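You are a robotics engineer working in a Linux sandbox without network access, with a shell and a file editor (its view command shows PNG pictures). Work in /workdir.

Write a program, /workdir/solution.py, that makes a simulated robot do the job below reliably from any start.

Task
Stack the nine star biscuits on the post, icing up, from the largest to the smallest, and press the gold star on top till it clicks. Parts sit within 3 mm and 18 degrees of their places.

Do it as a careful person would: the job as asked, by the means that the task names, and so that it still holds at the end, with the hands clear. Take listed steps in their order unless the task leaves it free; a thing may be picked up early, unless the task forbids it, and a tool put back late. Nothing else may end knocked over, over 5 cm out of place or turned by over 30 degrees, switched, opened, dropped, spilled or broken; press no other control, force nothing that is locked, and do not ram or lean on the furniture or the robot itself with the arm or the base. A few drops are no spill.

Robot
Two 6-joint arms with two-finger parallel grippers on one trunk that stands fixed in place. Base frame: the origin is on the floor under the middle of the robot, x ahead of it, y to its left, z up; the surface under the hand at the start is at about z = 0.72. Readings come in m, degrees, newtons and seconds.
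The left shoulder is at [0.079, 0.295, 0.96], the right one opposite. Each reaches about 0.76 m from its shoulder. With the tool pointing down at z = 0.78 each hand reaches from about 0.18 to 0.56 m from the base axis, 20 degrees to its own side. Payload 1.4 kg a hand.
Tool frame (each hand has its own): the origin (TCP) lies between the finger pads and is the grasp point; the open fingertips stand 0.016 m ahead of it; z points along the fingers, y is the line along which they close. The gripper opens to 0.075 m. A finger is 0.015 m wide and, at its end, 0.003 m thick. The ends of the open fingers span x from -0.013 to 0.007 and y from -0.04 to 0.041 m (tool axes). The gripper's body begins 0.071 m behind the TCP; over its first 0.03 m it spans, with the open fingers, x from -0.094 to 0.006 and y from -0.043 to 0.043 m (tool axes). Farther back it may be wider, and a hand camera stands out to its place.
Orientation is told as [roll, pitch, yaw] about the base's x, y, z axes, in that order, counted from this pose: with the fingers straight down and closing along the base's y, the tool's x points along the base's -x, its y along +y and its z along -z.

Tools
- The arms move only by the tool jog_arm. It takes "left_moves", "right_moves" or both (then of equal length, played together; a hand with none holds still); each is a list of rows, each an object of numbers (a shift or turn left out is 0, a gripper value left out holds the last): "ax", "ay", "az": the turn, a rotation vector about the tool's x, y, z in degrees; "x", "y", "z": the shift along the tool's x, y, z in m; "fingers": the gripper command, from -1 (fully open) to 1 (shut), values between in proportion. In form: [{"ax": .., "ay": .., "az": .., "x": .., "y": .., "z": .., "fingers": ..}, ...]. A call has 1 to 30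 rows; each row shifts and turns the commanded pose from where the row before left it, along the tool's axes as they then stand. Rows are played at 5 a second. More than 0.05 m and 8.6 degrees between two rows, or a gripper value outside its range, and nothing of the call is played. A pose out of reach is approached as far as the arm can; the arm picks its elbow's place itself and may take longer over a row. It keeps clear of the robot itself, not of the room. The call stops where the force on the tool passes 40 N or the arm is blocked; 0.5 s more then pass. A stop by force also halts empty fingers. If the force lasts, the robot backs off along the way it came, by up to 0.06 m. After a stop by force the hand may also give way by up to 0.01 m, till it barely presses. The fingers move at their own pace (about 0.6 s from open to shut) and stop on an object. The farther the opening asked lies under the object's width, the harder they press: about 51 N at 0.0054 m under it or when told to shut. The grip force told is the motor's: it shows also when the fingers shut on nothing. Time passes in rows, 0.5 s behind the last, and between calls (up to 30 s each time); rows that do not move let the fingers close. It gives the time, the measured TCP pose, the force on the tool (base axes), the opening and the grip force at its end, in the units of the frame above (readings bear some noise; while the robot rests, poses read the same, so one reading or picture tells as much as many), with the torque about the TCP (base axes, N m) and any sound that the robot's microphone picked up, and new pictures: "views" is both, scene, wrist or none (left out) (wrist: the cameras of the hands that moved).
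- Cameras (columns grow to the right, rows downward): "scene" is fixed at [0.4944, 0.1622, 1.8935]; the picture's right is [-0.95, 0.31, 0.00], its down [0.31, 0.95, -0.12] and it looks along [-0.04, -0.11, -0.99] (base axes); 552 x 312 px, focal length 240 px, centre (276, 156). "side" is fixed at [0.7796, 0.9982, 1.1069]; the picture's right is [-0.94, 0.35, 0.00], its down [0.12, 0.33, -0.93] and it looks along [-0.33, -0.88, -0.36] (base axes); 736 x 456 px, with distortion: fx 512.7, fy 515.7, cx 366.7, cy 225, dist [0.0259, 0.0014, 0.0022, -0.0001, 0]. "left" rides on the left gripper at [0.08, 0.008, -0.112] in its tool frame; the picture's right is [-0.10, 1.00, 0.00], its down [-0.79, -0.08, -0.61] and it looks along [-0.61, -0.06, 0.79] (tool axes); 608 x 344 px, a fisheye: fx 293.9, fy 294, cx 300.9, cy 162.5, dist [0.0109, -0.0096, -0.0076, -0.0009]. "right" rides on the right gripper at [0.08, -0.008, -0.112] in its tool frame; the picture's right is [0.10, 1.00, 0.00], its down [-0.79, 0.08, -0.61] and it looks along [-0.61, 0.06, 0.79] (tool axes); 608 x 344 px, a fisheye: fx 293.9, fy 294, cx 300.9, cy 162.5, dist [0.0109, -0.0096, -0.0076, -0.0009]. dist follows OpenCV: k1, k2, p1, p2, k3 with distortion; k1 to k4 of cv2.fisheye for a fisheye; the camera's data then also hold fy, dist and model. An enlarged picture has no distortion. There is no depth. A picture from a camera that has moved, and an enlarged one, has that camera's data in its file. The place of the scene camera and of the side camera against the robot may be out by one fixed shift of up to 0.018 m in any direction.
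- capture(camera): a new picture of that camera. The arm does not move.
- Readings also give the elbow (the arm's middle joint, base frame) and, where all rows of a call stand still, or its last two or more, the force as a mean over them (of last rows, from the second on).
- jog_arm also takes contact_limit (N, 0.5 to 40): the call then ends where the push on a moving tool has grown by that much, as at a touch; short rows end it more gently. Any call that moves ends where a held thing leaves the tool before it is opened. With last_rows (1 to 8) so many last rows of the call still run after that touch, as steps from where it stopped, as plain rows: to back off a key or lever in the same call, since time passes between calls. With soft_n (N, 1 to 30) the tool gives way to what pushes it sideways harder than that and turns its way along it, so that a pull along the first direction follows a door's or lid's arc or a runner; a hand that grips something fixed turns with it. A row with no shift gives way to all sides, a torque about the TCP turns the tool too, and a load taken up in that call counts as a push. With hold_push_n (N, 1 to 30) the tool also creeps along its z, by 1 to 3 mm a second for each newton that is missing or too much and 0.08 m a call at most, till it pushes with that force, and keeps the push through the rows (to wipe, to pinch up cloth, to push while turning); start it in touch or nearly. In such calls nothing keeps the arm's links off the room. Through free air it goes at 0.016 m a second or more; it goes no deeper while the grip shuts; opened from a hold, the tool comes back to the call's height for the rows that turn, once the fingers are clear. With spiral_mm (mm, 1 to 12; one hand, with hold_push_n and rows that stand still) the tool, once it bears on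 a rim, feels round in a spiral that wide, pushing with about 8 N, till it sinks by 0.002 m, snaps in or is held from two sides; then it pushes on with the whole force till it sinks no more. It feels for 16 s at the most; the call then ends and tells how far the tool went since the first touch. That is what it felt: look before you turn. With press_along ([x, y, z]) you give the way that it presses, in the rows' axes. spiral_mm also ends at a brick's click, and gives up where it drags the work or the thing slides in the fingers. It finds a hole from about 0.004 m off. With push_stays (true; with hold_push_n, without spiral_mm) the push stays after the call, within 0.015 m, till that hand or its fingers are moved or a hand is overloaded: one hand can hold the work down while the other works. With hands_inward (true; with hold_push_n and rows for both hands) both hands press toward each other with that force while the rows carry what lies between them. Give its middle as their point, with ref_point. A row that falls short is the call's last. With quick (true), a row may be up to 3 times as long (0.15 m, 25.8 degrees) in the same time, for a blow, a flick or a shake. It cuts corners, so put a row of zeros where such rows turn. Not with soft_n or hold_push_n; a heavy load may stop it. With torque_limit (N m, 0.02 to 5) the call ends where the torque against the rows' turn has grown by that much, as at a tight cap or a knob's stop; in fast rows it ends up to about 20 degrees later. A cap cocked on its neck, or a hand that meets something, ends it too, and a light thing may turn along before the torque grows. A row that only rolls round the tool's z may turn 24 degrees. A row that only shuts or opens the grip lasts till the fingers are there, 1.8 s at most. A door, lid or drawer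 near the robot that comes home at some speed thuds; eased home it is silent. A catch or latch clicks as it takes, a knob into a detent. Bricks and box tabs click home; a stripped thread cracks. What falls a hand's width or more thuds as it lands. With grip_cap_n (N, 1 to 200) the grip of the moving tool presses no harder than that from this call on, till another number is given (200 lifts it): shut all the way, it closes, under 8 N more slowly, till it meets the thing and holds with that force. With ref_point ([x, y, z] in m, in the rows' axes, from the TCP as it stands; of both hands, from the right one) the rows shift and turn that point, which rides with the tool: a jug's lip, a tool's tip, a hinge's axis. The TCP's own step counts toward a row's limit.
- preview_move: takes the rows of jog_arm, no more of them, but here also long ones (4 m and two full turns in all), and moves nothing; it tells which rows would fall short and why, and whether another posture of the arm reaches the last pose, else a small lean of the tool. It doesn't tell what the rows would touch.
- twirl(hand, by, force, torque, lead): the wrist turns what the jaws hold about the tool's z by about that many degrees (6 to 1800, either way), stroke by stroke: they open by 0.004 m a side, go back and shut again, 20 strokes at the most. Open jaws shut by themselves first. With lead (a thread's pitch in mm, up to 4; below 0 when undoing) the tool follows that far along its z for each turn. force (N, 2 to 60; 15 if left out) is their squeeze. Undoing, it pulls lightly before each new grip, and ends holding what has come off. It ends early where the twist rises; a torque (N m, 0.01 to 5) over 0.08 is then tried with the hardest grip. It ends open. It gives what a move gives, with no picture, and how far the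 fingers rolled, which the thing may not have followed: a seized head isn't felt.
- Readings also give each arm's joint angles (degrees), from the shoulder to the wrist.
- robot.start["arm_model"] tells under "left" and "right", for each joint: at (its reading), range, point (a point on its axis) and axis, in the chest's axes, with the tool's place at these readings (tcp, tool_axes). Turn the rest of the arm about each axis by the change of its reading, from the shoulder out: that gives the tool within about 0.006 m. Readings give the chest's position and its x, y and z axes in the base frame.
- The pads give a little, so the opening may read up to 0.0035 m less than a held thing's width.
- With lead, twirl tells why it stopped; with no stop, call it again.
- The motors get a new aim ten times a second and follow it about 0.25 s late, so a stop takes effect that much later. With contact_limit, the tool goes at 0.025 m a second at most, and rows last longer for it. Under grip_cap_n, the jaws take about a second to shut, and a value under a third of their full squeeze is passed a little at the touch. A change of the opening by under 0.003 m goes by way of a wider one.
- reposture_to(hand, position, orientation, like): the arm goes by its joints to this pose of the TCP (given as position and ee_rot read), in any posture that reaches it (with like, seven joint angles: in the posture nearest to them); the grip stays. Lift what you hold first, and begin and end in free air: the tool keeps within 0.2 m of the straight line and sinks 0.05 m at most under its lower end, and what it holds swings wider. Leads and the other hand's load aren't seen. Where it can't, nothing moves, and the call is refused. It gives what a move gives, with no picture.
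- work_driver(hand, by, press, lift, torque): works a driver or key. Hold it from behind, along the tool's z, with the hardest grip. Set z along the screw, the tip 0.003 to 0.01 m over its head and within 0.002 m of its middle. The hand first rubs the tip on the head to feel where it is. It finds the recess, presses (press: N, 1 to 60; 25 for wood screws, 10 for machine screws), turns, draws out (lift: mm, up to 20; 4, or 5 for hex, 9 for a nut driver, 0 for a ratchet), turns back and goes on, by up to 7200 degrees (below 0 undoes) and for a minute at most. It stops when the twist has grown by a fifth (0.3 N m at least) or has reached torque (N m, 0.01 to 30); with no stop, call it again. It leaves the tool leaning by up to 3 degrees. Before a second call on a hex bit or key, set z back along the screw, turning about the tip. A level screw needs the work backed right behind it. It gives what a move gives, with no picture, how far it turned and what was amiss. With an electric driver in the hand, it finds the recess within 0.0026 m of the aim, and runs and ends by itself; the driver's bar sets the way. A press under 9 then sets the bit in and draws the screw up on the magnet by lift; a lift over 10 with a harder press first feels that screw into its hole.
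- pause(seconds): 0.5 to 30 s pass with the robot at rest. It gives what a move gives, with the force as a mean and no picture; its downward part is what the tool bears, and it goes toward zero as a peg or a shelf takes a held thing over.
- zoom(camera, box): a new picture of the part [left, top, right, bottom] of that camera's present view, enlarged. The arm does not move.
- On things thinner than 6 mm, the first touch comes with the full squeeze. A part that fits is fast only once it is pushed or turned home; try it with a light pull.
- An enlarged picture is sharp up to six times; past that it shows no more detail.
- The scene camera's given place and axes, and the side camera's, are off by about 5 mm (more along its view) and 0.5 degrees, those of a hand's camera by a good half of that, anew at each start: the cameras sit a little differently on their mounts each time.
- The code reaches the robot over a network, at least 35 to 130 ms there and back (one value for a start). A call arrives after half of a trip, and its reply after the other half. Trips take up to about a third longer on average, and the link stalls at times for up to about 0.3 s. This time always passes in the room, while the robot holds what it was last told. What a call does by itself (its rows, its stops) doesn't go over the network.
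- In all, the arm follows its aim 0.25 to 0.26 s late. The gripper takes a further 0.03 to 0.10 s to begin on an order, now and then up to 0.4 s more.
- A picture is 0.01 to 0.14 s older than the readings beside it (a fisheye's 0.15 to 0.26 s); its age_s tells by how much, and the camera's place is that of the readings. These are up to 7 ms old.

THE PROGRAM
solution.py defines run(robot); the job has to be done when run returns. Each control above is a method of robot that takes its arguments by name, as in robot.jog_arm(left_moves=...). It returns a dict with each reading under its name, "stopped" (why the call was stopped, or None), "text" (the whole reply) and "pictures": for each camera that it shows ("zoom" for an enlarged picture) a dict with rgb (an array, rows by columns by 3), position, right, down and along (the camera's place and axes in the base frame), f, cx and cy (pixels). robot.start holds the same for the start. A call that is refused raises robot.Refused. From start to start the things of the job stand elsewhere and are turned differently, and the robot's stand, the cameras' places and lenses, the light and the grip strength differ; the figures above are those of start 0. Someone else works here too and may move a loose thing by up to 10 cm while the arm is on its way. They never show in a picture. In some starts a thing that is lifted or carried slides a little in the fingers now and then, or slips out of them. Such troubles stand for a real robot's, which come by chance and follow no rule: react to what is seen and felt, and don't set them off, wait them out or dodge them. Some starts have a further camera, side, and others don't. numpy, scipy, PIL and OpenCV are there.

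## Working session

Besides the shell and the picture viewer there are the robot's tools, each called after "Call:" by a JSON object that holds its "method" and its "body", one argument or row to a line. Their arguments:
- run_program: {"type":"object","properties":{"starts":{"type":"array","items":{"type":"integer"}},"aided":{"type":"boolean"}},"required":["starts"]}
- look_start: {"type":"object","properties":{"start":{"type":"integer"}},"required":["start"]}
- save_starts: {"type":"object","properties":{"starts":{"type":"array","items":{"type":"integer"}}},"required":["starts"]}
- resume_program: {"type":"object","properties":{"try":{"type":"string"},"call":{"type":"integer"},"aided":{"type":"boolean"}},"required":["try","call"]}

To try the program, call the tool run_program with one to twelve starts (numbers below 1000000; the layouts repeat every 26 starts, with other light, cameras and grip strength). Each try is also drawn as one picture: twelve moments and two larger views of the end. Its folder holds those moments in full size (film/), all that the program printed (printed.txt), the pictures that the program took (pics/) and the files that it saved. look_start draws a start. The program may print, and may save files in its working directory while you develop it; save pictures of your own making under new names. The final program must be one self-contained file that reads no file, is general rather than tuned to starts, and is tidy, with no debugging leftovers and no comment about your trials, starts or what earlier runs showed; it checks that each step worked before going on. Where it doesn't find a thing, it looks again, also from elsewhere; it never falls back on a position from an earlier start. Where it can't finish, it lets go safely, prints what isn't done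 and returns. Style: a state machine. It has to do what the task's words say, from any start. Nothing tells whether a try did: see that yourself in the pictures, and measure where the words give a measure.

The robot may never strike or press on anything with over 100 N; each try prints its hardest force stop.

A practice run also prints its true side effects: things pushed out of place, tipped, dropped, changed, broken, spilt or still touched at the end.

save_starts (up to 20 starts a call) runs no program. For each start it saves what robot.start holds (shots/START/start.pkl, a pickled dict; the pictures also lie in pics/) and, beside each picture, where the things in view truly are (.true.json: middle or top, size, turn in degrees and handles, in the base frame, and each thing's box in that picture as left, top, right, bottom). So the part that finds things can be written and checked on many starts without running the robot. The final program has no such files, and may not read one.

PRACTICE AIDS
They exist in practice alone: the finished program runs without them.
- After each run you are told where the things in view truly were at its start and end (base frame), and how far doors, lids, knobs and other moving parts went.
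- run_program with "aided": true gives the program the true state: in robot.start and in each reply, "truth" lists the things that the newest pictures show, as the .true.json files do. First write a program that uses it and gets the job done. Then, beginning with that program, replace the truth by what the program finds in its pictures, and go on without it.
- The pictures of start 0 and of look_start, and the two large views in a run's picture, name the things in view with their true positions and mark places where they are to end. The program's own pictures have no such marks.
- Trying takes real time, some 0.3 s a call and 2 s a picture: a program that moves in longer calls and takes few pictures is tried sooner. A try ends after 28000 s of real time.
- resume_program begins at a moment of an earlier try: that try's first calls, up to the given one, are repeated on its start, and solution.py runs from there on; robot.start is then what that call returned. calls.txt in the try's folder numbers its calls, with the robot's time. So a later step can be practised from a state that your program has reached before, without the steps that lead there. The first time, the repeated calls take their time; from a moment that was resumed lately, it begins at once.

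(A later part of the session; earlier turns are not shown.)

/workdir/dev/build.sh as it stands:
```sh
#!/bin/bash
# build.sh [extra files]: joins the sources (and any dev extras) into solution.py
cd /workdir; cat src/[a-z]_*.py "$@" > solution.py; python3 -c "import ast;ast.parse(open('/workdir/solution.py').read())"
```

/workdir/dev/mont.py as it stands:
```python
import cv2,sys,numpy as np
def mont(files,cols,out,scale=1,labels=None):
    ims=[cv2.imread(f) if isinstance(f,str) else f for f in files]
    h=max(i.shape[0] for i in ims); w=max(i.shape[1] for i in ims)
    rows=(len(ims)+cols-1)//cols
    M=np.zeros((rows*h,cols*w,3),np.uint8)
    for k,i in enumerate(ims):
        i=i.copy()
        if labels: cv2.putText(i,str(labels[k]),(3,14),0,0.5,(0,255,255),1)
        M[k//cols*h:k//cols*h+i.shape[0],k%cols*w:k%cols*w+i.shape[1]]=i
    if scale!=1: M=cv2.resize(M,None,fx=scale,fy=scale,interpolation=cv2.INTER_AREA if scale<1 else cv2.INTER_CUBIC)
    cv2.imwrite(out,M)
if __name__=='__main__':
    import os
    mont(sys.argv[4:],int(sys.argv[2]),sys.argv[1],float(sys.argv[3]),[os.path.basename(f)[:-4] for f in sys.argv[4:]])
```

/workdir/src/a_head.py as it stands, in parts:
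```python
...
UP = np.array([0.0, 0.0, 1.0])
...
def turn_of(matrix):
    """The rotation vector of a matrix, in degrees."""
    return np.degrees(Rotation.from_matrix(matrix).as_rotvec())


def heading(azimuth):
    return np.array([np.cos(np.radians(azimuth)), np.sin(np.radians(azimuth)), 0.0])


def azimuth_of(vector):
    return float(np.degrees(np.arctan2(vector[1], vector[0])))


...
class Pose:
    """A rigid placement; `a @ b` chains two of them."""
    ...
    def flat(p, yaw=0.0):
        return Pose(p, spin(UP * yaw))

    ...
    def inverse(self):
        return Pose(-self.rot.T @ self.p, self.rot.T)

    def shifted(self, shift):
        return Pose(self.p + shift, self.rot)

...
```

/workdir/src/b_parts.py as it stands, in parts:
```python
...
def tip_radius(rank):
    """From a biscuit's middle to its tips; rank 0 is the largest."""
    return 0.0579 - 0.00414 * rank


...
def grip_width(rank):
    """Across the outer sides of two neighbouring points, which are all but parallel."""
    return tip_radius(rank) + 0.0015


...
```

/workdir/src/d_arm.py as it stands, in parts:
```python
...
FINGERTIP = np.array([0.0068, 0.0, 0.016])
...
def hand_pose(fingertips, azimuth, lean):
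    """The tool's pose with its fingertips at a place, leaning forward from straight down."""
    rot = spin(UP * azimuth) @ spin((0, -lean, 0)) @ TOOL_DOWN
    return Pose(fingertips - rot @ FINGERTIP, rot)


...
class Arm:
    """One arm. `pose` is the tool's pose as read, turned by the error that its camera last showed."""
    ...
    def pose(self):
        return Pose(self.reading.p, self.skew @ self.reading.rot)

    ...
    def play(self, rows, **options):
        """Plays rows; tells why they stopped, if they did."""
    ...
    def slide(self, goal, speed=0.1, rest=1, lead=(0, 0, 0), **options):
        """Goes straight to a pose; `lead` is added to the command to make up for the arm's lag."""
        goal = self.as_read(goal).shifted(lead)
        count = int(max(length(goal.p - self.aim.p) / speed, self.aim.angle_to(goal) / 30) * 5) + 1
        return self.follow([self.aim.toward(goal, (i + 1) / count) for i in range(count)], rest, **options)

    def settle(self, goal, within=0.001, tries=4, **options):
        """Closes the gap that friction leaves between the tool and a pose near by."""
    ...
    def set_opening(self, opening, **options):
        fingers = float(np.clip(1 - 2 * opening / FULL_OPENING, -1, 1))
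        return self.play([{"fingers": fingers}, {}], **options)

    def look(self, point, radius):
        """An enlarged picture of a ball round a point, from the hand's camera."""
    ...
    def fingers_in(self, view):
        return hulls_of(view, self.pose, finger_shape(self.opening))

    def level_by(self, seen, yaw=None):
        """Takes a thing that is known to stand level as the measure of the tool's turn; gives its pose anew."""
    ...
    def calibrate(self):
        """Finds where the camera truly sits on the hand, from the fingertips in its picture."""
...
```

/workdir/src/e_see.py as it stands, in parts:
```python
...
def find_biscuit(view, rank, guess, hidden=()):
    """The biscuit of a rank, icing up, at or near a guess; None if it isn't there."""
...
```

View /workdir/dev/m.png

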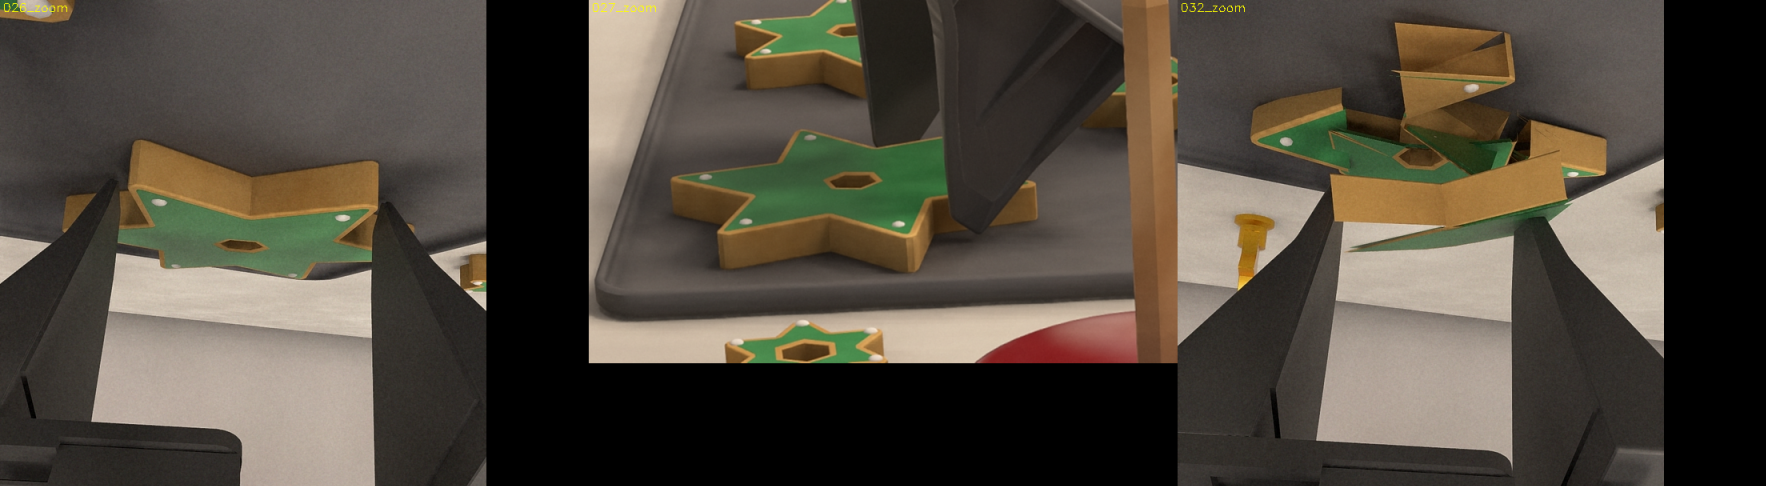

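```bash
cd /workdir; cat > solution.py <<'E'
def run(robot):
    print([k for k in robot.start])
    for cap in (3,5,7,9,11,13,15,17,19,21,23,25,27,30):
        r=robot.jog_arm(right_moves=[{"fingers":1},{}],grip_cap_n=cap)
        t=r['t'];a=r['right_opening'],r['right_finger_force']
        h=r.get('heard')
        r=robot.jog_arm(right_moves=[{},{}])
        print(cap,t,a,h,r['right_opening'],r['right_finger_force'],r.get('heard'))
        if h or r.get('heard'): break
    print(r['text'])
E
```

```text
(no output)
```

Call:
{"method": "resume_program", "body": {
  "try": "007_start1",
  "call": 21,
  "aided": true
}}

```text
start 1: the program ran to its end; ended at 27 s after 2 calls; force stops 0; side effects: star biscuit1 broken; bit~0/6 is still touched; picture: runs/008_start1/film.png
truly, at the start (base frame, m): iced star biscuit middle [0.557, -0.151, 0.73], turned -72.0 degrees; iced star biscuit middle [0.325, 0.44, 0.73], turned -9.0 degrees; iced star biscuit middle [0.482, 0.269, 0.73], turned -49.0 degrees; iced star biscuit middle [0.561, -0.319, 0.73], turned 8.0 degrees; iced star biscuit middle [0.239, -0.338, 0.726], turned 147.0 degrees; iced star biscuit middle [0.359, 0.312, 0.73], turned -45.0 degrees; iced star biscuit middle [0.446, 0.391, 0.73], turned -42.0 degrees; iced star biscuit middle [0.456, -0.241, 0.73], turned -69.0 degrees; iced star biscuit middle [0.567, -0.015, 0.726], turned 95.0 degrees; gold star finial middle [0.723, -0.191, 0.743], turned -172.0 degrees; baking sheet middle [0.406, 0.344, 0.724], turned -68.0 degrees; biscuit tree stand middle [0.47, 0.03, 0.79], turned -90.0 degrees; baking sheet middle [0.518, -0.265, 0.724], turned -91.0 degrees
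truly, at the end (base frame, m): iced star biscuit middle [-3.35, 4.8, -59.994], turned -72.0 degrees; iced star biscuit middle [0.325, 0.44, 0.73], turned -9.0 degrees; iced star biscuit middle [0.482, 0.269, 0.73], turned -49.0 degrees; iced star biscuit middle [0.561, -0.319, 0.73], turned 8.0 degrees; iced star biscuit middle [0.239, -0.338, 0.726], turned 147.0 degrees; iced star biscuit middle [0.359, 0.312, 0.73], turned -45.0 degrees; iced star biscuit middle [0.446, 0.391, 0.73], turned -42.0 degrees; iced star biscuit middle [0.456, -0.241, 0.73], turned -69.0 degrees; iced star biscuit middle [0.567, -0.015, 0.726], turned 95.0 degrees; gold star finial middle [0.723, -0.191, 0.743], turned -172.0 degrees; baking sheet middle [0.518, -0.265, 0.724], turned -91.0 degrees; biscuit tree stand middle [0.47, 0.03, 0.79], turned -90.0 degrees; baking sheet middle [0.406, 0.344, 0.724], turned -68.0 degrees
['stopped', 'text', 't', 'left_position', 'left_ee_rot', 'left_wrist_force', 'left_moment', 'left_opening', 'left_finger_force', 'left_joint angles', 'left_elbow', 'right_position', 'right_ee_rot', 'right_wrist_force', 'right_moment', 'right_opening', 'right_finger_force', 'right_joint angles', 'right_elbow', "right joints allow a turn about the tool's z of", 'chest position', 'chest axes', 'truth', 'pictures', 'arm_model']
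3 26.0 (0.0569, 0.2) crash 0.0393 0.0 None
t: 27.0
left_position: [0.1003, 0.5522, 0.9878]
left_ee_rot: [0.3, -10.1, 79.6]
left_wrist_force: [-0.8, -0.8, 1.1]
left_mean force: [0.1, 0.01, -0.1]
left_moment: [-0.02, 0.01, -0.02]
left_opening: 0.075
left_finger_force: 0.1
left_joint angles: [-80.6, -3.3, 0.0, 105.2, 68.1, 90.2, -1.0]
left_elbow: [0.0611, 0.3049, 1.224]
right_position: [0.5272, -0.159, 0.7427]
right_ee_rot: [-2.5, -40.7, 22.3]
right_wrist_force: [0.6, -0.1, 0.0]
right_mean force: [-0.05, 0.36, 0.03]
right_moment: [0.01, 0.01, 0.01]
right_opening: 0.0393
right_finger_force: 0.0
right_joint angles: [16.8, 44.4, 0.0, 110.1, -15.3, 88.9, -4.2]
right_elbow: [0.256, -0.241, 1.149]
right joints allow a turn about the tool's z of: [120.0, -110.0]
chest position: [0.0001, -0.0001, 0.9599]
chest axes: [[1.0, 0.0, 0.0], [0.0, 1.0, 0.0], [0.0, 0.0, 1.0]]
```

```bash
cd /workdir; ls runs/008_start1 runs/008_start1/film; cat runs/008_start1/calls.txt | tail -5
```

```text
runs/008_start1:
calls.txt
film
film.png
printed.txt
solution.py

runs/008_start1/film:
00_0s.png
01_0s.png
02_6s.png
03_6s.png
04_12s.png
05_12s.png
06_18s.png
07_18s.png
08_23s.png
09_23s.png
10_27s.png
11_27s.png
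19 21.3 s zoom
20 22.4 s jog_arm
21 23.4 s jog_arm
22 26.0 s jog_arm
23 27.0 s jog_arm
```

View /workdir/runs/008_start1/film.png

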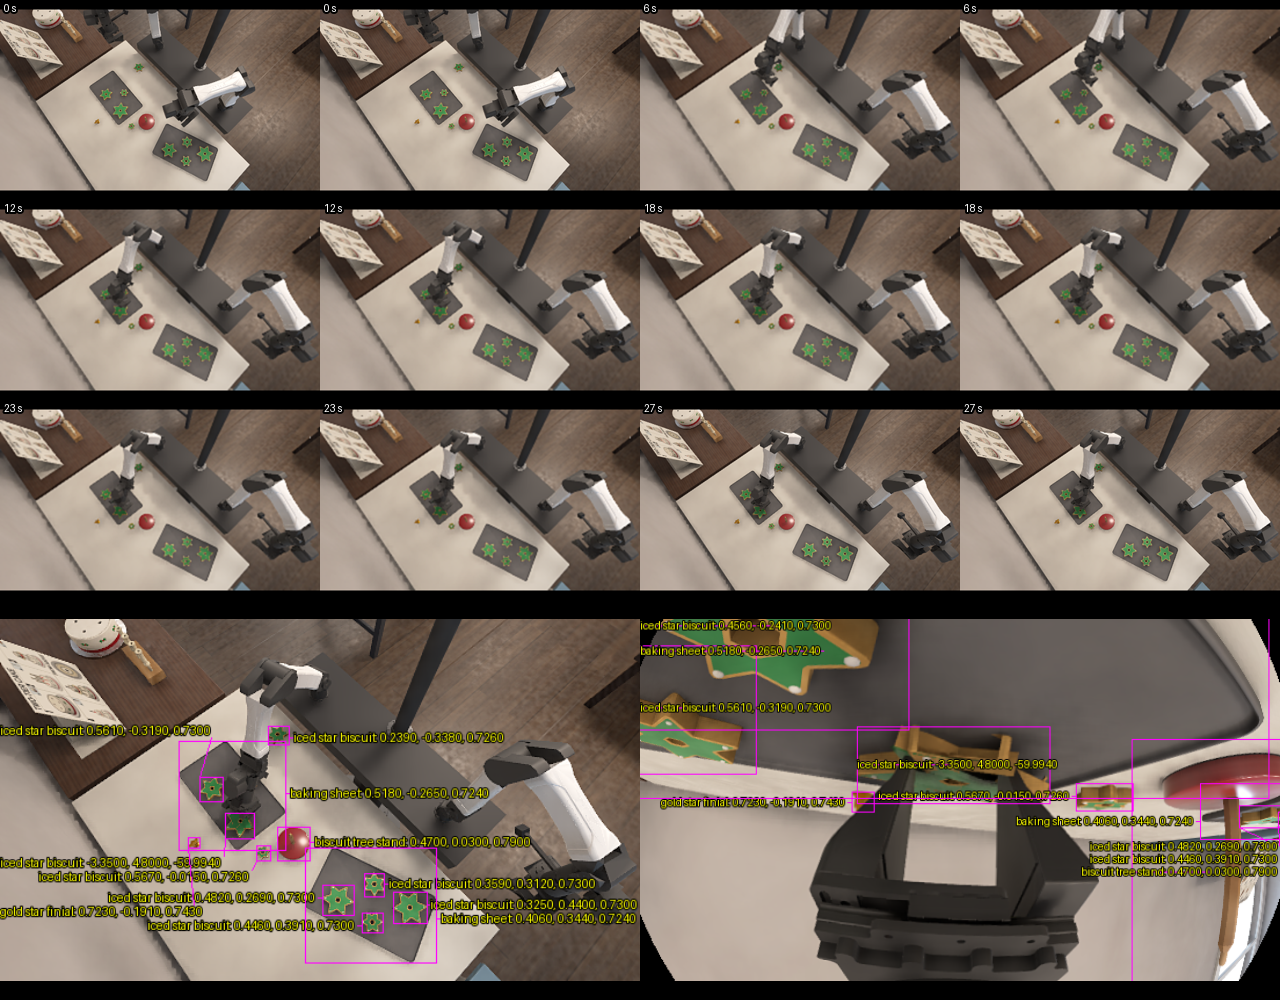

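```bash
cd /workdir; cat > solution.py <<'E'
def run(robot):
    for op in (0.070,0.066,0.0625,0.059,0.0555,0.052):
        r=robot.jog_arm(right_moves=[{"fingers":1-2*op/0.075},{}],grip_cap_n=3)
        t=r['t'];a=r['right_opening'],r['right_finger_force']
        h=r.get('heard')
        r=robot.jog_arm(right_moves=[{},{}])
        print(op,t,a,h,r['right_opening'],r['right_finger_force'],r.get('heard'),r['right_position'],r['right_mean force'])
        robot.zoom(camera='right',box=[200,90,420,260])
        if h or r.get('heard'): break
E
```

```text
(no output)
```

Call:
{"method": "resume_program", "body": {
  "try": "007_start1",
  "call": 21
}}

```text
start 1: the program ran to its end; ended at 34 s after 12 calls; force stops 0; side effects: star biscuit1 broken; picture: runs/009_start1/film.png
truly, at the start (base frame, m): iced star biscuit middle [0.557, -0.151, 0.73], turned -72.0 degrees; iced star biscuit middle [0.325, 0.44, 0.73], turned -9.0 degrees; iced star biscuit middle [0.482, 0.269, 0.73], turned -49.0 degrees; iced star biscuit middle [0.561, -0.319, 0.73], turned 8.0 degrees; iced star biscuit middle [0.239, -0.338, 0.726], turned 147.0 degrees; iced star biscuit middle [0.359, 0.312, 0.73], turned -45.0 degrees; iced star biscuit middle [0.446, 0.391, 0.73], turned -42.0 degrees; iced star biscuit middle [0.456, -0.241, 0.73], turned -69.0 degrees; iced star biscuit middle [0.567, -0.015, 0.726], turned 95.0 degrees; gold star finial middle [0.723, -0.191, 0.743], turned -172.0 degrees; baking sheet middle [0.406, 0.344, 0.724], turned -68.0 degrees; biscuit tree stand middle [0.47, 0.03, 0.79], turned -90.0 degrees; baking sheet middle [0.518, -0.265, 0.724], turned -91.0 degrees
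truly, at the end (base frame, m): iced star biscuit middle [-3.35, 4.8, -59.994], turned -72.0 degrees; iced star biscuit middle [0.325, 0.44, 0.73], turned -9.0 degrees; iced star biscuit middle [0.482, 0.269, 0.73], turned -49.0 degrees; iced star biscuit middle [0.561, -0.319, 0.73], turned 8.0 degrees; iced star biscuit middle [0.239, -0.338, 0.726], turned 147.0 degrees; iced star biscuit middle [0.359, 0.312, 0.73], turned -45.0 degrees; iced star biscuit middle [0.446, 0.391, 0.73], turned -42.0 degrees; iced star biscuit middle [0.456, -0.241, 0.73], turned -69.0 degrees; iced star biscuit middle [0.567, -0.015, 0.726], turned 95.0 degrees; gold star finial middle [0.723, -0.191, 0.743], turned -172.0 degrees; baking sheet middle [0.518, -0.265, 0.724], turned -91.0 degrees; biscuit tree stand middle [0.47, 0.03, 0.79], turned -90.0 degrees; baking sheet middle [0.406, 0.344, 0.724], turned -68.0 degrees
0.07 24.5 (0.0731, 0.7) None 0.0701 0.0 None [0.5277, -0.1605, 0.7424] [0.21, 0.29, 0.2]
0.066 26.8 (0.066, 0.0) None 0.066 0.0 None [0.5271, -0.1601, 0.7421] [-0.41, -0.06, 0.24]
0.0625 29.4 (0.0611, 0.0) None 0.0624 0.0 None [0.5269, -0.1591, 0.742] [-0.24, 0.11, 0.49]
0.059 32.7 (0.0595, 0.2) crash 0.0595 0.1 None [0.5271, -0.1603, 0.7422] [-0.44, -0.12, 0.36]
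```

```bash
cd /workdir; cat > solution.py <<'E'
def run(robot):
    r=robot.jog_arm(right_moves=[{"fingers":1,"x":0.0002}],grip_cap_n=3)
    for i in range(7):
        print(r['t'],r['right_opening'],r['right_finger_force'],r.get('heard'),r['right_position'],r['right_wrist_force'])
        if r.get('heard'): break
        r=robot.pause(seconds=0.5)
    print(r['text'])
E
```

```text
(no output)
```

Call:
{"method": "resume_program", "body": {
  "try": "007_start1",
  "call": 21
}}

```text
start 1: the program ran to its end; ended at 25 s after 1 calls; force stops 0; side effects: star biscuit1 broken; bit~0/6 is still touched; picture: runs/010_start1/film.png
truly, at the start (base frame, m): iced star biscuit middle [0.557, -0.151, 0.73], turned -72.0 degrees; iced star biscuit middle [0.325, 0.44, 0.73], turned -9.0 degrees; iced star biscuit middle [0.482, 0.269, 0.73], turned -49.0 degrees; iced star biscuit middle [0.561, -0.319, 0.73], turned 8.0 degrees; iced star biscuit middle [0.239, -0.338, 0.726], turned 147.0 degrees; iced star biscuit middle [0.359, 0.312, 0.73], turned -45.0 degrees; iced star biscuit middle [0.446, 0.391, 0.73], turned -42.0 degrees; iced star biscuit middle [0.456, -0.241, 0.73], turned -69.0 degrees; iced star biscuit middle [0.567, -0.015, 0.726], turned 95.0 degrees; gold star finial middle [0.723, -0.191, 0.743], turned -172.0 degrees; baking sheet middle [0.406, 0.344, 0.724], turned -68.0 degrees; biscuit tree stand middle [0.47, 0.03, 0.79], turned -90.0 degrees; baking sheet middle [0.518, -0.265, 0.724], turned -91.0 degrees
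truly, at the end (base frame, m): iced star biscuit middle [-3.35, 4.8, -59.994], turned -72.0 degrees; iced star biscuit middle [0.325, 0.44, 0.73], turned -9.0 degrees; iced star biscuit middle [0.482, 0.269, 0.73], turned -49.0 degrees; iced star biscuit middle [0.561, -0.319, 0.73], turned 8.0 degrees; iced star biscuit middle [0.239, -0.338, 0.726], turned 147.0 degrees; iced star biscuit middle [0.359, 0.312, 0.73], turned -45.0 degrees; iced star biscuit middle [0.446, 0.391, 0.73], turned -42.0 degrees; iced star biscuit middle [0.456, -0.241, 0.73], turned -69.0 degrees; iced star biscuit middle [0.567, -0.015, 0.726], turned 95.0 degrees; gold star finial middle [0.723, -0.191, 0.743], turned -172.0 degrees; baking sheet middle [0.518, -0.265, 0.724], turned -91.0 degrees; biscuit tree stand middle [0.47, 0.03, 0.79], turned -90.0 degrees; baking sheet middle [0.406, 0.344, 0.724], turned -68.0 degrees
25.2 0.0549 0.0 crash [0.5274, -0.1598, 0.7422] [-1.3, -0.5, 0.8]
t: 25.2
left_position: [0.1002, 0.5523, 0.9878]
left_ee_rot: [0.3, -10.1, 79.7]
left_wrist_force: [0.0, -0.4, -0.2]
left_moment: [-0.02, -0.01, 0.02]
left_opening: 0.075
left_finger_force: 0.2
left_joint angles: [-80.7, -3.3, 0.0, 105.1, 68.1, 90.1, -1.0]
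left_elbow: [0.0611, 0.3049, 1.224]
right_position: [0.5274, -0.1598, 0.7422]
right_ee_rot: [-2.3, -40.8, 22.1]
right_wrist_force: [-1.3, -0.5, 0.8]
right_moment: [0.0, -0.03, 0.0]
right_opening: 0.0549
right_finger_force: 0.0
right_joint angles: [16.6, 44.5, 0.0, 110.2, -15.5, 88.7, -4.1]
right_elbow: [0.2558, -0.2411, 1.148]
right joints allow a turn about the tool's z of: [120.0, -110.0]
chest position: [0.0001, -0.0001, 0.9599]
chest axes: [[1.0, 0.0, 0.0], [0.0, 1.0, 0.0], [0.0, 0.0, 1.0]]
heard: crash
```

```bash
cd /workdir; cat > dev/e4.py <<'E'

np.set_printoptions(precision=1,suppress=True,linewidth=200)
def rel(a,b):
    d=a.inverse()@b;return f'{d.p*1000} {turn_of(d.rot)}'
def approach(robot,a,k,b,kind,lean,d,depth=0.010):
    bis=Pose.flat([*b['centre'][:2],b['foot_top_z'][1]],b['yaw'])
    want=azimuth_of(bis.p-a.chain.shoulder);off=30 if kind=='tips' else 0
    a.slide(Pose(a.pose.p*[1,1,0]+UP*0.92,a.pose.rot),0.15)
    a.slide(hand_pose(bis.p*[1,1,0]+UP*0.9-0.03*heading(want),want,40),0.2)
    a.slide(hand_pose(bis.p+UP*0.06-0.03*heading(want),want,30),0.2,2)
    v=a.look(bis.p,0.075);f=find_biscuit(v,k,bis,a.fingers_in(v));bis=a.level_by(f.pose)
    az=bis.yaw+off+60*round((want-bis.yaw-off)/60)
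    grasp=Pose.flat(bis.p,az).inverse()@hand_pose(bis.p-d*heading(az)-UP*depth,az,lean)
    def frame(bis): return Pose.flat(bis.p,bis.yaw+off+60*round((az-bis.yaw-off)/60))
    a.set_opening(min(0.075,(grip_width(k) if kind=='tips' else 1.15*tip_radius(k))+0.014),grip_cap_n=200)
    for up in(0.03,0.016,0):
        g=(frame(bis)@grasp).shifted(UP*up);a.slide(g,0.1 if up else 0.03,1,lead=a.aim.p-a.reading.p if up<0.02 else (0,0,0));a.settle(g)
        v=a.look(bis.p,0.075);f=find_biscuit(v,k,bis,a.fingers_in(v));bis=a.level_by(f.pose)
    print(k,kind,lean,'hand off',rel(frame(bis)@grasp,a.pose),'width',round(grip_width(k),4))
    return bis
def ramp(a,bis,caps):
    out=[]
    for cap in caps:
        a.play([{"fingers":1},{},{}],grip_cap_n=cap)
        out.append((cap,a.opening,a.reply[a.side+'_finger_force'],a.reply.get('heard')))
        if a.reply.get('heard'): break
    print('   ',out);a.look(bis.p,0.075)
    a.set_opening(min(0.075,a.opening+0.015))
def run(robot):
    T=robot.start['truth'];B=sorted([t for t in T if 'iced' in t['name']],key=lambda t:-max(t['size'][:2]))
    print([(k,b['centre'][:2]) for k,b in enumerate(B)])
    L,R=Arm(robot,'left'),Arm(robot,'right')
    L.slide(hand_pose(np.array([0.30,0.5,0.92]),40,30),0.2,2);print(L.calibrate())
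    R.slide(hand_pose(np.array([0.42,-0.2,0.9]),15,40),0.2,2);print(R.calibrate())
    caps=(2,4,6,8,10,12,15,18,21,25,30,40)
    left=[k for k,b in enumerate(B) if b['centre'][1]>0.1];right=[k for k,b in enumerate(B) if b['centre'][1]<-0.2 and b['centre'][0]>0.3]
    for a,k,kind,lean in ((R,right[0],'notch',20),(R,right[1],'tips',20),(L,left[0],'tips',10),(L,left[2],'notch',10),(L,left[1],'tips',40),(L,left[3],'tips',40)):
        d=-0.004 if kind=='notch' else 0.28*tip_radius(k)+(0.003 if lean<30 else 0.008)
        try:
            bis=approach(robot,a,k,B[k],kind,lean,d);ramp(a,bis,caps)
        except AttributeError as e: print(k,'not found')
E
dev/build.sh dev/e4.py
```

```text
(no output)
```

Call:
{"method": "run_program", "body": {
  "starts": [1],
  "aided": true
}}

```text
start 1: the program ran to its end; ended at 176 s after 159 calls; force stops 2, the hardest at 46 N; side effects: star biscuit2 broken; star biscuit3 broken; star biscuit4 broken; star biscuit6 broken; star biscuit7 broken; star biscuit8 broken; picture: runs/011_start1/film.png
truly, at the start (base frame, m): iced star biscuit middle [0.557, -0.151, 0.73], turned -72.0 degrees; iced star biscuit middle [0.325, 0.44, 0.73], turned -9.0 degrees; iced star biscuit middle [0.482, 0.269, 0.73], turned -49.0 degrees; iced star biscuit middle [0.561, -0.319, 0.73], turned 8.0 degrees; iced star biscuit middle [0.239, -0.338, 0.726], turned 147.0 degrees; iced star biscuit middle [0.359, 0.312, 0.73], turned -45.0 degrees; iced star biscuit middle [0.446, 0.391, 0.73], turned -42.0 degrees; iced star biscuit middle [0.456, -0.241, 0.73], turned -69.0 degrees; iced star biscuit middle [0.567, -0.015, 0.726], turned 95.0 degrees; gold star finial middle [0.723, -0.191, 0.743], turned -172.0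 degrees; baking sheet middle [0.406, 0.344, 0.724], turned -68.0 degrees; biscuit tree stand middle [0.47, 0.03, 0.79], turned -90.0 degrees; baking sheet middle [0.518, -0.265, 0.724], turned -91.0 degrees
truly, at the end (base frame, m): iced star biscuit middle [0.557, -0.151, 0.73], turned -72.0 degrees; iced star biscuit middle [-2.35, 4.8, -59.994], turned -9.0 degrees; iced star biscuit middle [0.493, 0.267, 0.73], turned -50.0 degrees; iced star biscuit middle [-0.35, 4.8, -59.994], turned 8.0 degrees; iced star biscuit middle [0.239, -0.338, 0.726], turned 147.0 degrees; iced star biscuit middle [0.37, 0.312, 0.73], turned -45.0 degrees; iced star biscuit middle [0.458, 0.392, 0.73], turned -42.0 degrees; iced star biscuit middle [3.65, 4.8, -59.994], turned -68.0 degrees; iced star biscuit middle [0.567, -0.015, 0.726], turned 95.0 degrees; gold star finial middle [0.723, -0.191, 0.743], turned -172.0 degrees; baking sheet middle [0.408, 0.347, 0.724], turned -68.0 degrees; baking sheet middle [0.518, -0.265, 0.724], turned -91.0 degrees; biscuit tree stand middle [0.47, 0.03, 0.79], turned -90.0 degrees
[(0, [0.557, -0.151]), (1, [0.325, 0.44]), (2, [0.482, 0.269]), (3, [0.561, -0.319]), (4, [0.239, -0.338]), (5, [0.359, 0.312]), (6, [0.446, 0.391]), (7, [0.456, -0.241]), (8, [0.567, -0.015])]
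False
True
3 notch 20 hand off [ 9.5 -0.8 -2.6] [ 0.3 -0.   0.9] width 0.047
    [(2, 0.0634, 5.6, None), (4, 0.0634, 5.9, None), (6, 0.0634, 6.3, None), (8, 0.0634, 6.2, None), (10, 0.0634, 6.1, None), (12, 0.0633, 9.9, None), (15, 0.0631, 15.1, None), (18, 0.0631, 14.9, None), (21, 0.0629, 20.7, None), (25, 0.0629, 20.2, None), (30, 0.0419, 0.1, 'crash')]
7 tips 20 hand off [11.6 -1.3 -3.6] [0.3 0.  1. ] width 0.0304
    [(2, 0.0316, 5.7, None), (4, 0.0316, 5.6, None), (6, 0.0316, 5.7, None), (8, 0.0316, 6.1, None), (10, 0.0159, 0.3, 'crash')]
1 not found
5 notch 10 hand off [  1.6  -0.2 -14.2] [ 0.9 -0.6 -0.3] width 0.0387
    [(2, 0.0526, 1.6, None), (4, 0.0309, 0.0, None), (6, 0.0101, 0.0, None), (8, 0.0, 29.2, None), (10, 0.0, 28.4, None), (12, 0.0, 28.6, None), (15, 0.0, 28.5, None), (18, 0.0, 28.7, None), (21, 0.0, 28.7, None), (25, 0.0, 29.0, None), (30, 0.0, 28.6, None), (40, 0.0, 29.2, None)]
2 tips 40 hand off [ 4.6 -0.6 -4.9] [ 0.7 -0.   1.4] width 0.0511
    [(2, 0.0513, 5.8, None), (4, 0.0513, 5.2, None), (6, 0.0513, 5.3, None), (8, 0.0513, 4.9, None), (10, 0.0511, 10.1, 'crash')]
6 tips 40 hand off [ 5.7 -0.6 -5.9] [1.8 0.2 2.1] width 0.0346
    [(2, 0.0357, 5.7, 'crash')]
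```

```bash
cd /workdir; ls runs/011_start1/pics/*.png | tr '\n' ' '; python3 - <<'E'
import glob,subprocess
f=sorted(glob.glob('/workdir/runs/011_start1/pics/*zoom.png'))
print(len(f))
subprocess.run(['python3','dev/mont.py','dev/m.png','5','0.6']+f[2:12]+f[-10:])
E
```

```text
runs/011_start1/pics/000_left.png runs/011_start1/pics/000_right.png runs/011_start1/pics/000_scene.png runs/011_start1/pics/000_side.png runs/011_start1/pics/002_zoom.png runs/011_start1/pics/005_zoom.png runs/011_start1/pics/009_zoom.png runs/011_start1/pics/014_zoom.png runs/011_start1/pics/017_zoom.png runs/011_start1/pics/024_zoom.png runs/011_start1/pics/039_zoom.png runs/011_start1/pics/045_zoom.png runs/011_start1/pics/050_zoom.png runs/011_start1/pics/057_zoom.png runs/011_start1/pics/062_zoom.png runs/011_start1/pics/069_zoom.png runs/011_start1/pics/075_zoom.png runs/011_start1/pics/081_zoom.png runs/011_start1/pics/087_zoom.png runs/011_start1/pics/094_zoom.png runs/011_start1/pics/099_zoom.png runs/011_start1/pics/108_zoom.png runs/011_start1/pics/111_zoom.png runs/011_start1/pics/118_zoom.png runs/011_start1/pics/134_zoom.png runs/011_start1/pics/140_zoom.png runs/011_start1/pics/145_zoom.png runs/011_start1/pics/150_zoom.png runs/011_start1/pics/153_zoom.png runs/011_start1/pics/160_zoom.png runs/011_start1/pics/166_zoom.png runs/011_start1/pics/171_zoom.png runs/011_start1/pics/176_zoom.png runs/011_start1/pics/182_zoom.png runs/011_start1/pics/184_zoom.png 31
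```

View /workdir/dev/m.png

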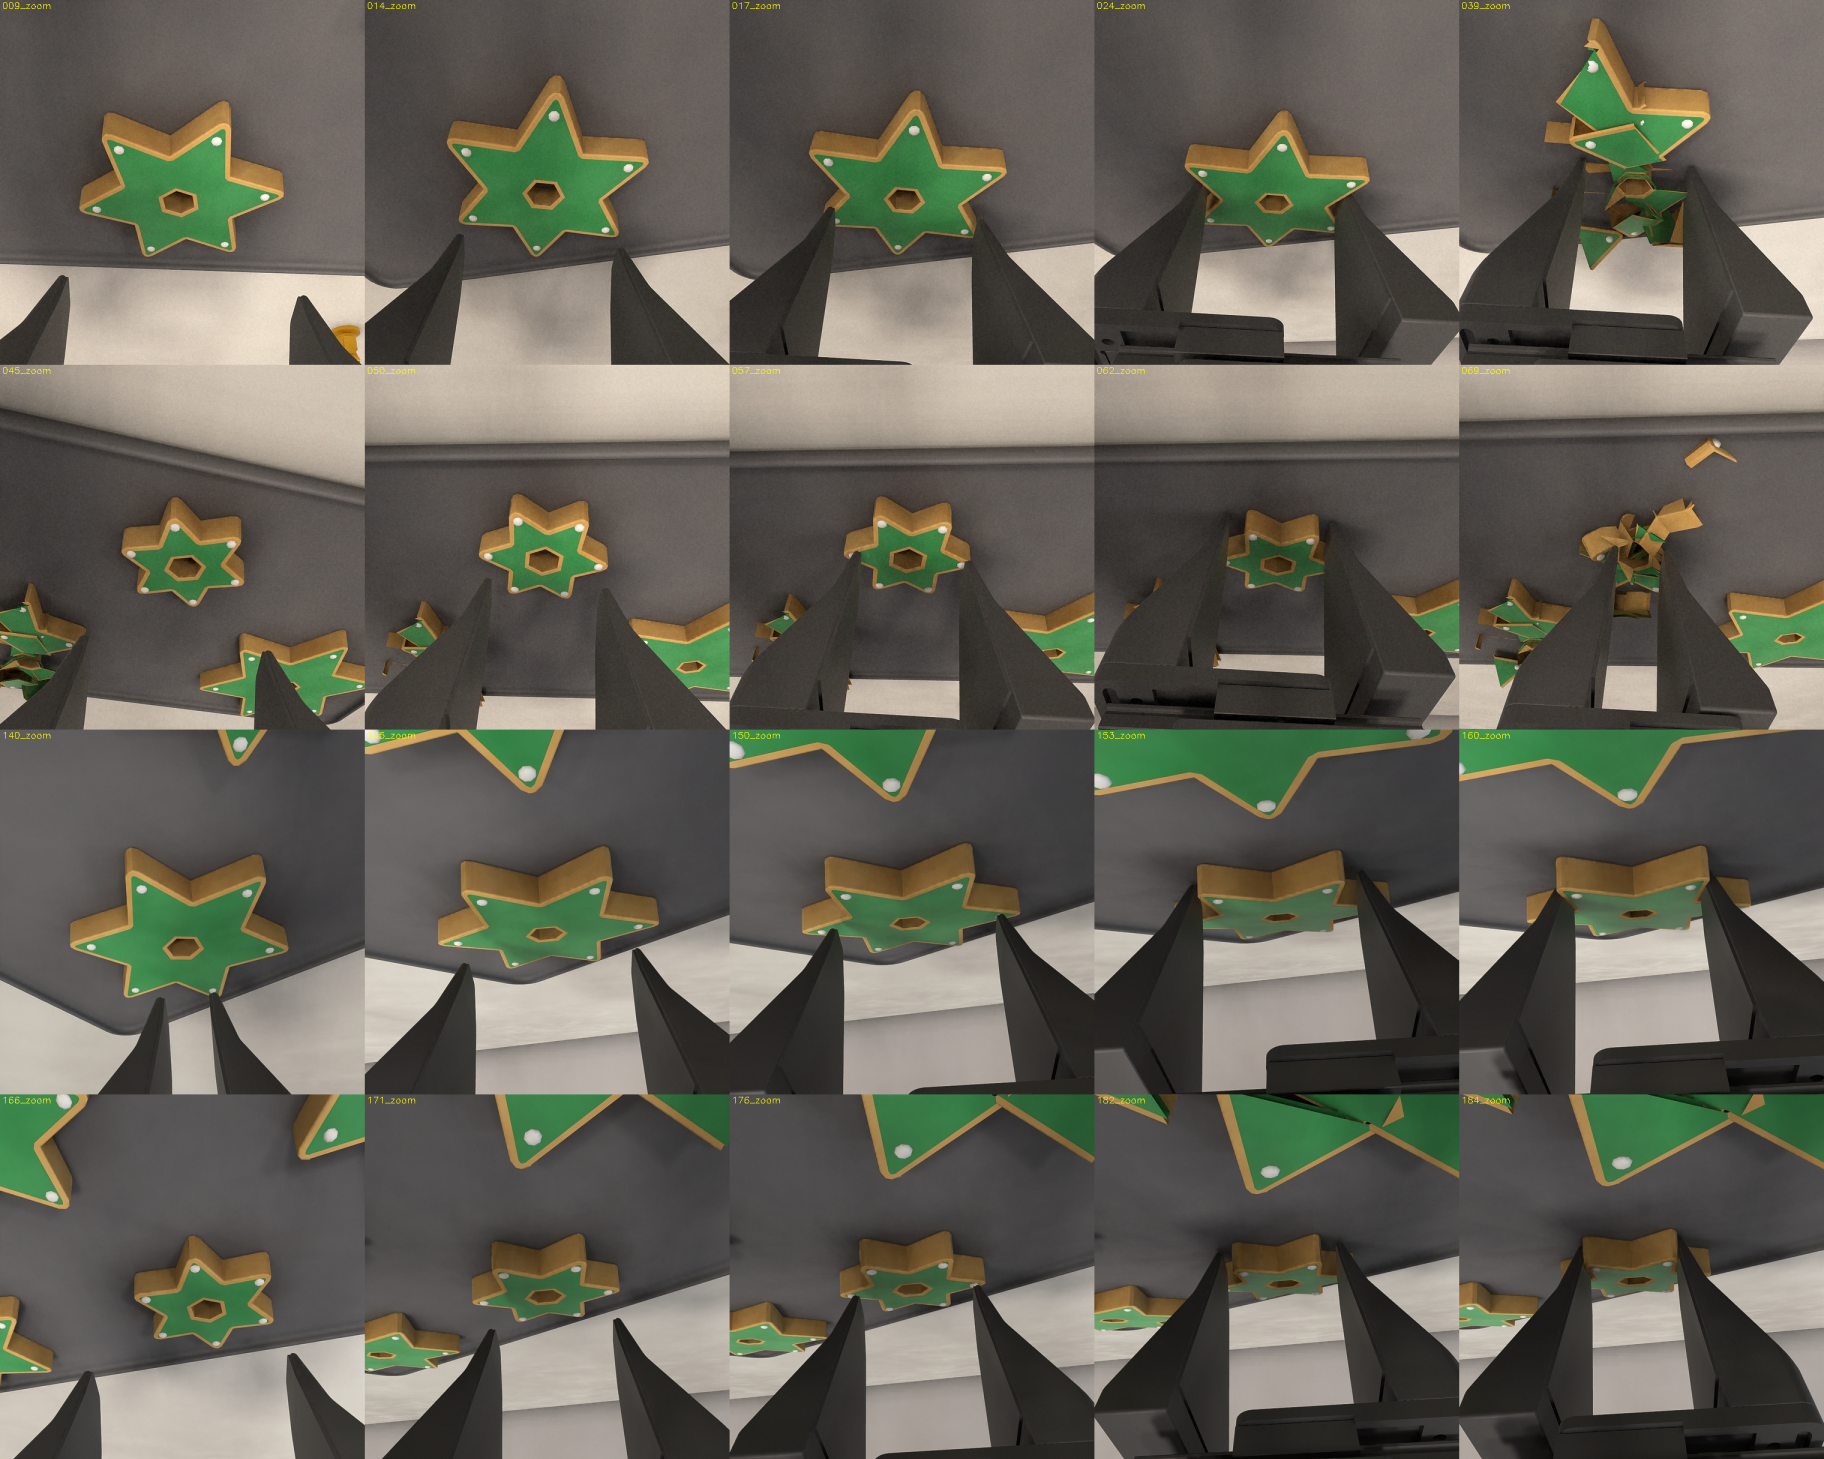

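```bash
cd /workdir; cat > dev/e5.py <<'E'

np.set_printoptions(precision=1,suppress=True,linewidth=200)
def see(a,k,bis):
    v=a.look(bis.p,0.07);f=find_biscuit(v,k,bis,a.fingers_in(v));return a.level_by(f.pose)
def trial(robot,a,k,b,leans,depths,caps):
    bis=Pose.flat([*b['centre'][:2],b['foot_top_z'][1]],b['yaw'])
    want=azimuth_of(bis.p-a.chain.shoulder)
    a.slide(Pose(a.pose.p*[1,1,0]+UP*0.9,a.pose.rot),0.15);a.set_opening(0.075,grip_cap_n=200)
    a.slide(hand_pose(bis.p*[1,1,0]+UP*0.9,want,35),0.2)
    a.slide(hand_pose(bis.p+UP*0.05,want,35),0.2,2)
    bis=see(a,k,bis)
    def az(): return bis.yaw+60*round((want-bis.yaw)/60)
    for lean in leans:
        d={20:0.006,35:0.003,47:0.0}[lean]
        g=hand_pose(bis.p-d*heading(az())+UP*0.012,az(),lean);a.slide(g,0.1);a.settle(g);bis=see(a,k,bis)
        for depth in depths:
            g=hand_pose(bis.p-d*heading(az())-UP*depth,az(),lean);a.slide(g,0.03,lead=a.aim.p-a.reading.p);a.settle(g,tries=2)
            a.play([{"fingers":1},{},{},{}],grip_cap_n=6)
            h=a.reply.get('heard');op=a.opening;gf=a.reply[a.side+'_finger_force'];F=a.force
            bis=see(a,k,bis)
            tip=Pose.flat(bis.p,az()).inverse()(a.pose(FINGERTIP))*1000
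            print(k,'lean',lean,'depth',depth,'tip',tip,'open',op,'w',round((op-2*(0.56*tip_radius(k)+0.001))/0.577*1000,1),'g',gf,'Fz',F[2],h)
            if h: return
            if (lean,depth)!=(leans[-1],depths[-1]): a.set_opening(min(0.075,op+0.012),grip_cap_n=200)
        if lean!=leans[-1]: a.slide(a.pose.shifted(UP*0.025),0.05,lead=a.aim.p-a.reading.p)
    out=[]
    for cap in caps:
        a.play([{"fingers":1},{},{}],grip_cap_n=cap)
        out.append((cap,a.reply[a.side+'_finger_force'],a.reply.get('heard') or ''))
        if a.reply.get('heard'): break
    print('   ',out)
    a.set_opening(0.075,grip_cap_n=200)
def run(robot):
    T=robot.start['truth'];B=sorted([t for t in T if 'iced' in t['name']],key=lambda t:-max(t['size'][:2]))
    L,R=Arm(robot,'left'),Arm(robot,'right')
    for a in (L,R):
        a.slide(hand_pose(np.array([0.50,0.3*a.sign,0.95]),0,55),0.2,2);m=a.mount.p;print(a.calibrate(),(a.mount.p-m)*1000)
    caps=(10,13,16,19,22,25,28,32,36,42)
    for a,k,leans,depths in ((R,3,(20,35,47),(0.003,0.006,0.009)),(R,7,(47,35,20),(0.003,0.006,0.009)),(L,2,(47,),(0.003,0.006)),(L,6,(35,),(0.006,)),(R,8,(47,),(0.009,)),(R,0,(47,),(0.003,))):
        try: trial(robot,a,k,B[k],leans,depths,caps)
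        except AttributeError as e: print(k,'not found')
E
dev/build.sh dev/e5.py
```

```text
(no output)
```

Call:
{"method": "run_program", "body": {
  "starts": [1],
  "aided": true
}}

```text
start 1: the program ran to its end; ended at 287 s after 197 calls; force stops 0; side effects: star biscuit7 is still touched; picture: runs/012_start1/film.png
truly, at the start (base frame, m): iced star biscuit middle [0.557, -0.151, 0.73], turned -72.0 degrees; iced star biscuit middle [0.325, 0.44, 0.73], turned -9.0 degrees; iced star biscuit middle [0.482, 0.269, 0.73], turned -49.0 degrees; iced star biscuit middle [0.561, -0.319, 0.73], turned 8.0 degrees; iced star biscuit middle [0.239, -0.338, 0.726], turned 147.0 degrees; iced star biscuit middle [0.359, 0.312, 0.73], turned -45.0 degrees; iced star biscuit middle [0.446, 0.391, 0.73], turned -42.0 degrees; iced star biscuit middle [0.456, -0.241, 0.73], turned -69.0 degrees; iced star biscuit middle [0.567, -0.015, 0.726], turned 95.0 degrees; gold star finial middle [0.723, -0.191, 0.743], turned -172.0 degrees; baking sheet middle [0.406, 0.344, 0.724], turned -68.0 degrees; biscuit tree stand middle [0.47, 0.03, 0.79], turned -90.0 degrees; baking sheet middle [0.518, -0.265, 0.724], turned -91.0 degrees
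truly, at the end (base frame, m): iced star biscuit middle [0.564, -0.148, 0.73], turned -72.0 degrees; iced star biscuit middle [0.325, 0.44, 0.73], turned -9.0 degrees; iced star biscuit middle [0.494, 0.248, 0.73], turned -52.0 degrees; iced star biscuit middle [0.529, -0.32, 0.73], turned 7.0 degrees; iced star biscuit middle [0.239, -0.338, 0.726], turned 147.0 degrees; iced star biscuit middle [0.359, 0.312, 0.73], turned -45.0 degrees; iced star biscuit middle [0.452, 0.391, 0.73], turned -42.0 degrees; iced star biscuit middle [0.461, -0.246, 0.73], turned -68.0 degrees; iced star biscuit middle [0.583, -0.015, 0.726], turned 94.0 degrees; gold star finial middle [0.723, -0.191, 0.743], turned -172.0 degrees; baking sheet middle [0.406, 0.344, 0.724], turned -68.0 degrees; baking sheet middle [0.518, -0.264, 0.724], turned -91.0 degrees; biscuit tree stand middle [0.47, 0.03, 0.79], turned -90.0 degrees
True [ 2.1 -1.9 -3.8]
True [ 2.7 -0.6 -4.2]
3 lean 20 depth 0.003 tip [-5.7 -0.2 -5.6] open 0.0621 w 15.9 g 7.0 Fz 0.66 None
3 lean 20 depth 0.006 tip [-5.3 -0.2 -7.7] open 0.0625 w 16.6 g 7.3 Fz 0.01 None
3 lean 20 depth 0.009 tip [-5.1 -0.2 -9.5] open 0.0632 w 17.8 g 6.2 Fz 0.49 None
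3 lean 35 depth 0.003 tip [-3.4  0.8 -0.8] open 0.0003 w -91.2 g 0.1 Fz 0.58 None
3 lean 35 depth 0.006 tip [4.4 5.1 0.9] open 0.0 w -91.7 g 41.2 Fz 4.83 None
3 lean 35 depth 0.009 tip [6.1 3.3 0.6] open 0.0 w -91.7 g 37.2 Fz 9.74 None
3 lean 47 depth 0.003 tip [-0.8 -2.3 -4. ] open 0.0 w -91.7 g 0.1 Fz 0.73 None
3 lean 47 depth 0.006 tip [-3.6  0.7 -3.1] open 0.0 w -91.7 g 0.1 Fz 3.87 None
3 not found
7 lean 47 depth 0.003 tip [-0.6  5.2  0.9] open 0.0008 w -58.2 g 0.2 Fz 0.38 None
7 not found
2 lean 47 depth 0.003 tip [-1.8 19.2  0.7] open 0.0 w -99.8 g 42.1 Fz 0.85 None
2 lean 47 depth 0.006 tip [6.3 4.  0.8] open 0.0005 w -98.9 g 0.1 Fz 4.31 None
    [(10, 0.0, ''), (13, 0.0, ''), (16, 0.2, ''), (19, 0.0, ''), (22, 0.0, ''), (25, 0.1, ''), (28, 0.0, ''), (32, 0.1, ''), (36, 0.1, ''), (42, 0.3, '')]
6 lean 35 depth 0.006 tip [-1.1  0.6  1.3] open 0.0313 w -13.4 g 0.0 Fz 1.19 None
    [(10, 0.0, ''), (13, 23.5, ''), (16, 23.1, ''), (19, 23.4, ''), (22, 23.2, ''), (25, 23.2, ''), (28, 22.7, ''), (32, 23.5, ''), (36, 23.3, ''), (42, 23.5, '')]
8 lean 47 depth 0.009 tip [0.9 4.9 0.5] open 0.0009 w -50.0 g 0.0 Fz 0.69 None
    [(10, 0.0, ''), (13, 0.0, ''), (16, 0.1, ''), (19, 0.0, ''), (22, 0.0, ''), (25, 0.0, ''), (28, 0.0, ''), (32, 0.0, ''), (36, 0.0, ''), (42, 0.0, '')]
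0 lean 47 depth 0.003 tip [ -1.5 -17.4   0.8] open 0.0 w -115.9 g 5.5 Fz 0.56 None
    [(10, 5.2, ''), (13, 5.6, ''), (16, 5.7, ''), (19, 5.6, ''), (22, 5.0, ''), (25, 5.6, ''), (28, 5.7, ''), (32, 5.4, ''), (36, 5.9, ''), (42, 5.4, '')]
```

```bash
cd /workdir; python3 - <<'E'
import glob,subprocess
f=sorted(glob.glob('/workdir/runs/012_start1/pics/*zoom.png'))
print(len(f))
subprocess.run(['python3','dev/mont.py','dev/m.png','6','0.5']+f[2:])
E
tail -32 runs/012_start1/calls.txt | tr '\n' ';'
```

```text
32
166 223.6 s jog_arm;167 225.6 s jog_arm;168 227.3 s jog_arm;169 229.2 s jog_arm;170 231.2 s jog_arm;171 233.1 s jog_arm;172 235.1 s jog_arm;173 237.7 s jog_arm;174 239.3 s jog_arm;175 241.8 s jog_arm;176 244.4 s jog_arm;177 244.4 s zoom;178 247.1 s jog_arm;179 249.8 s jog_arm;180 251.4 s jog_arm;181 251.5 s zoom;182 253.7 s jog_arm;183 255.5 s jog_arm;184 257.0 s jog_arm;185 263.7 s jog_arm;186 263.8 s zoom;187 265.8 s jog_arm;188 268.1 s jog_arm;189 271.0 s jog_arm;190 273.1 s jog_arm;191 274.9 s jog_arm;192 276.7 s jog_arm;193 278.8 s jog_arm;194 280.6 s jog_arm;195 282.8 s jog_arm;196 284.8 s jog_arm;197 287.2 s jog_arm;
```

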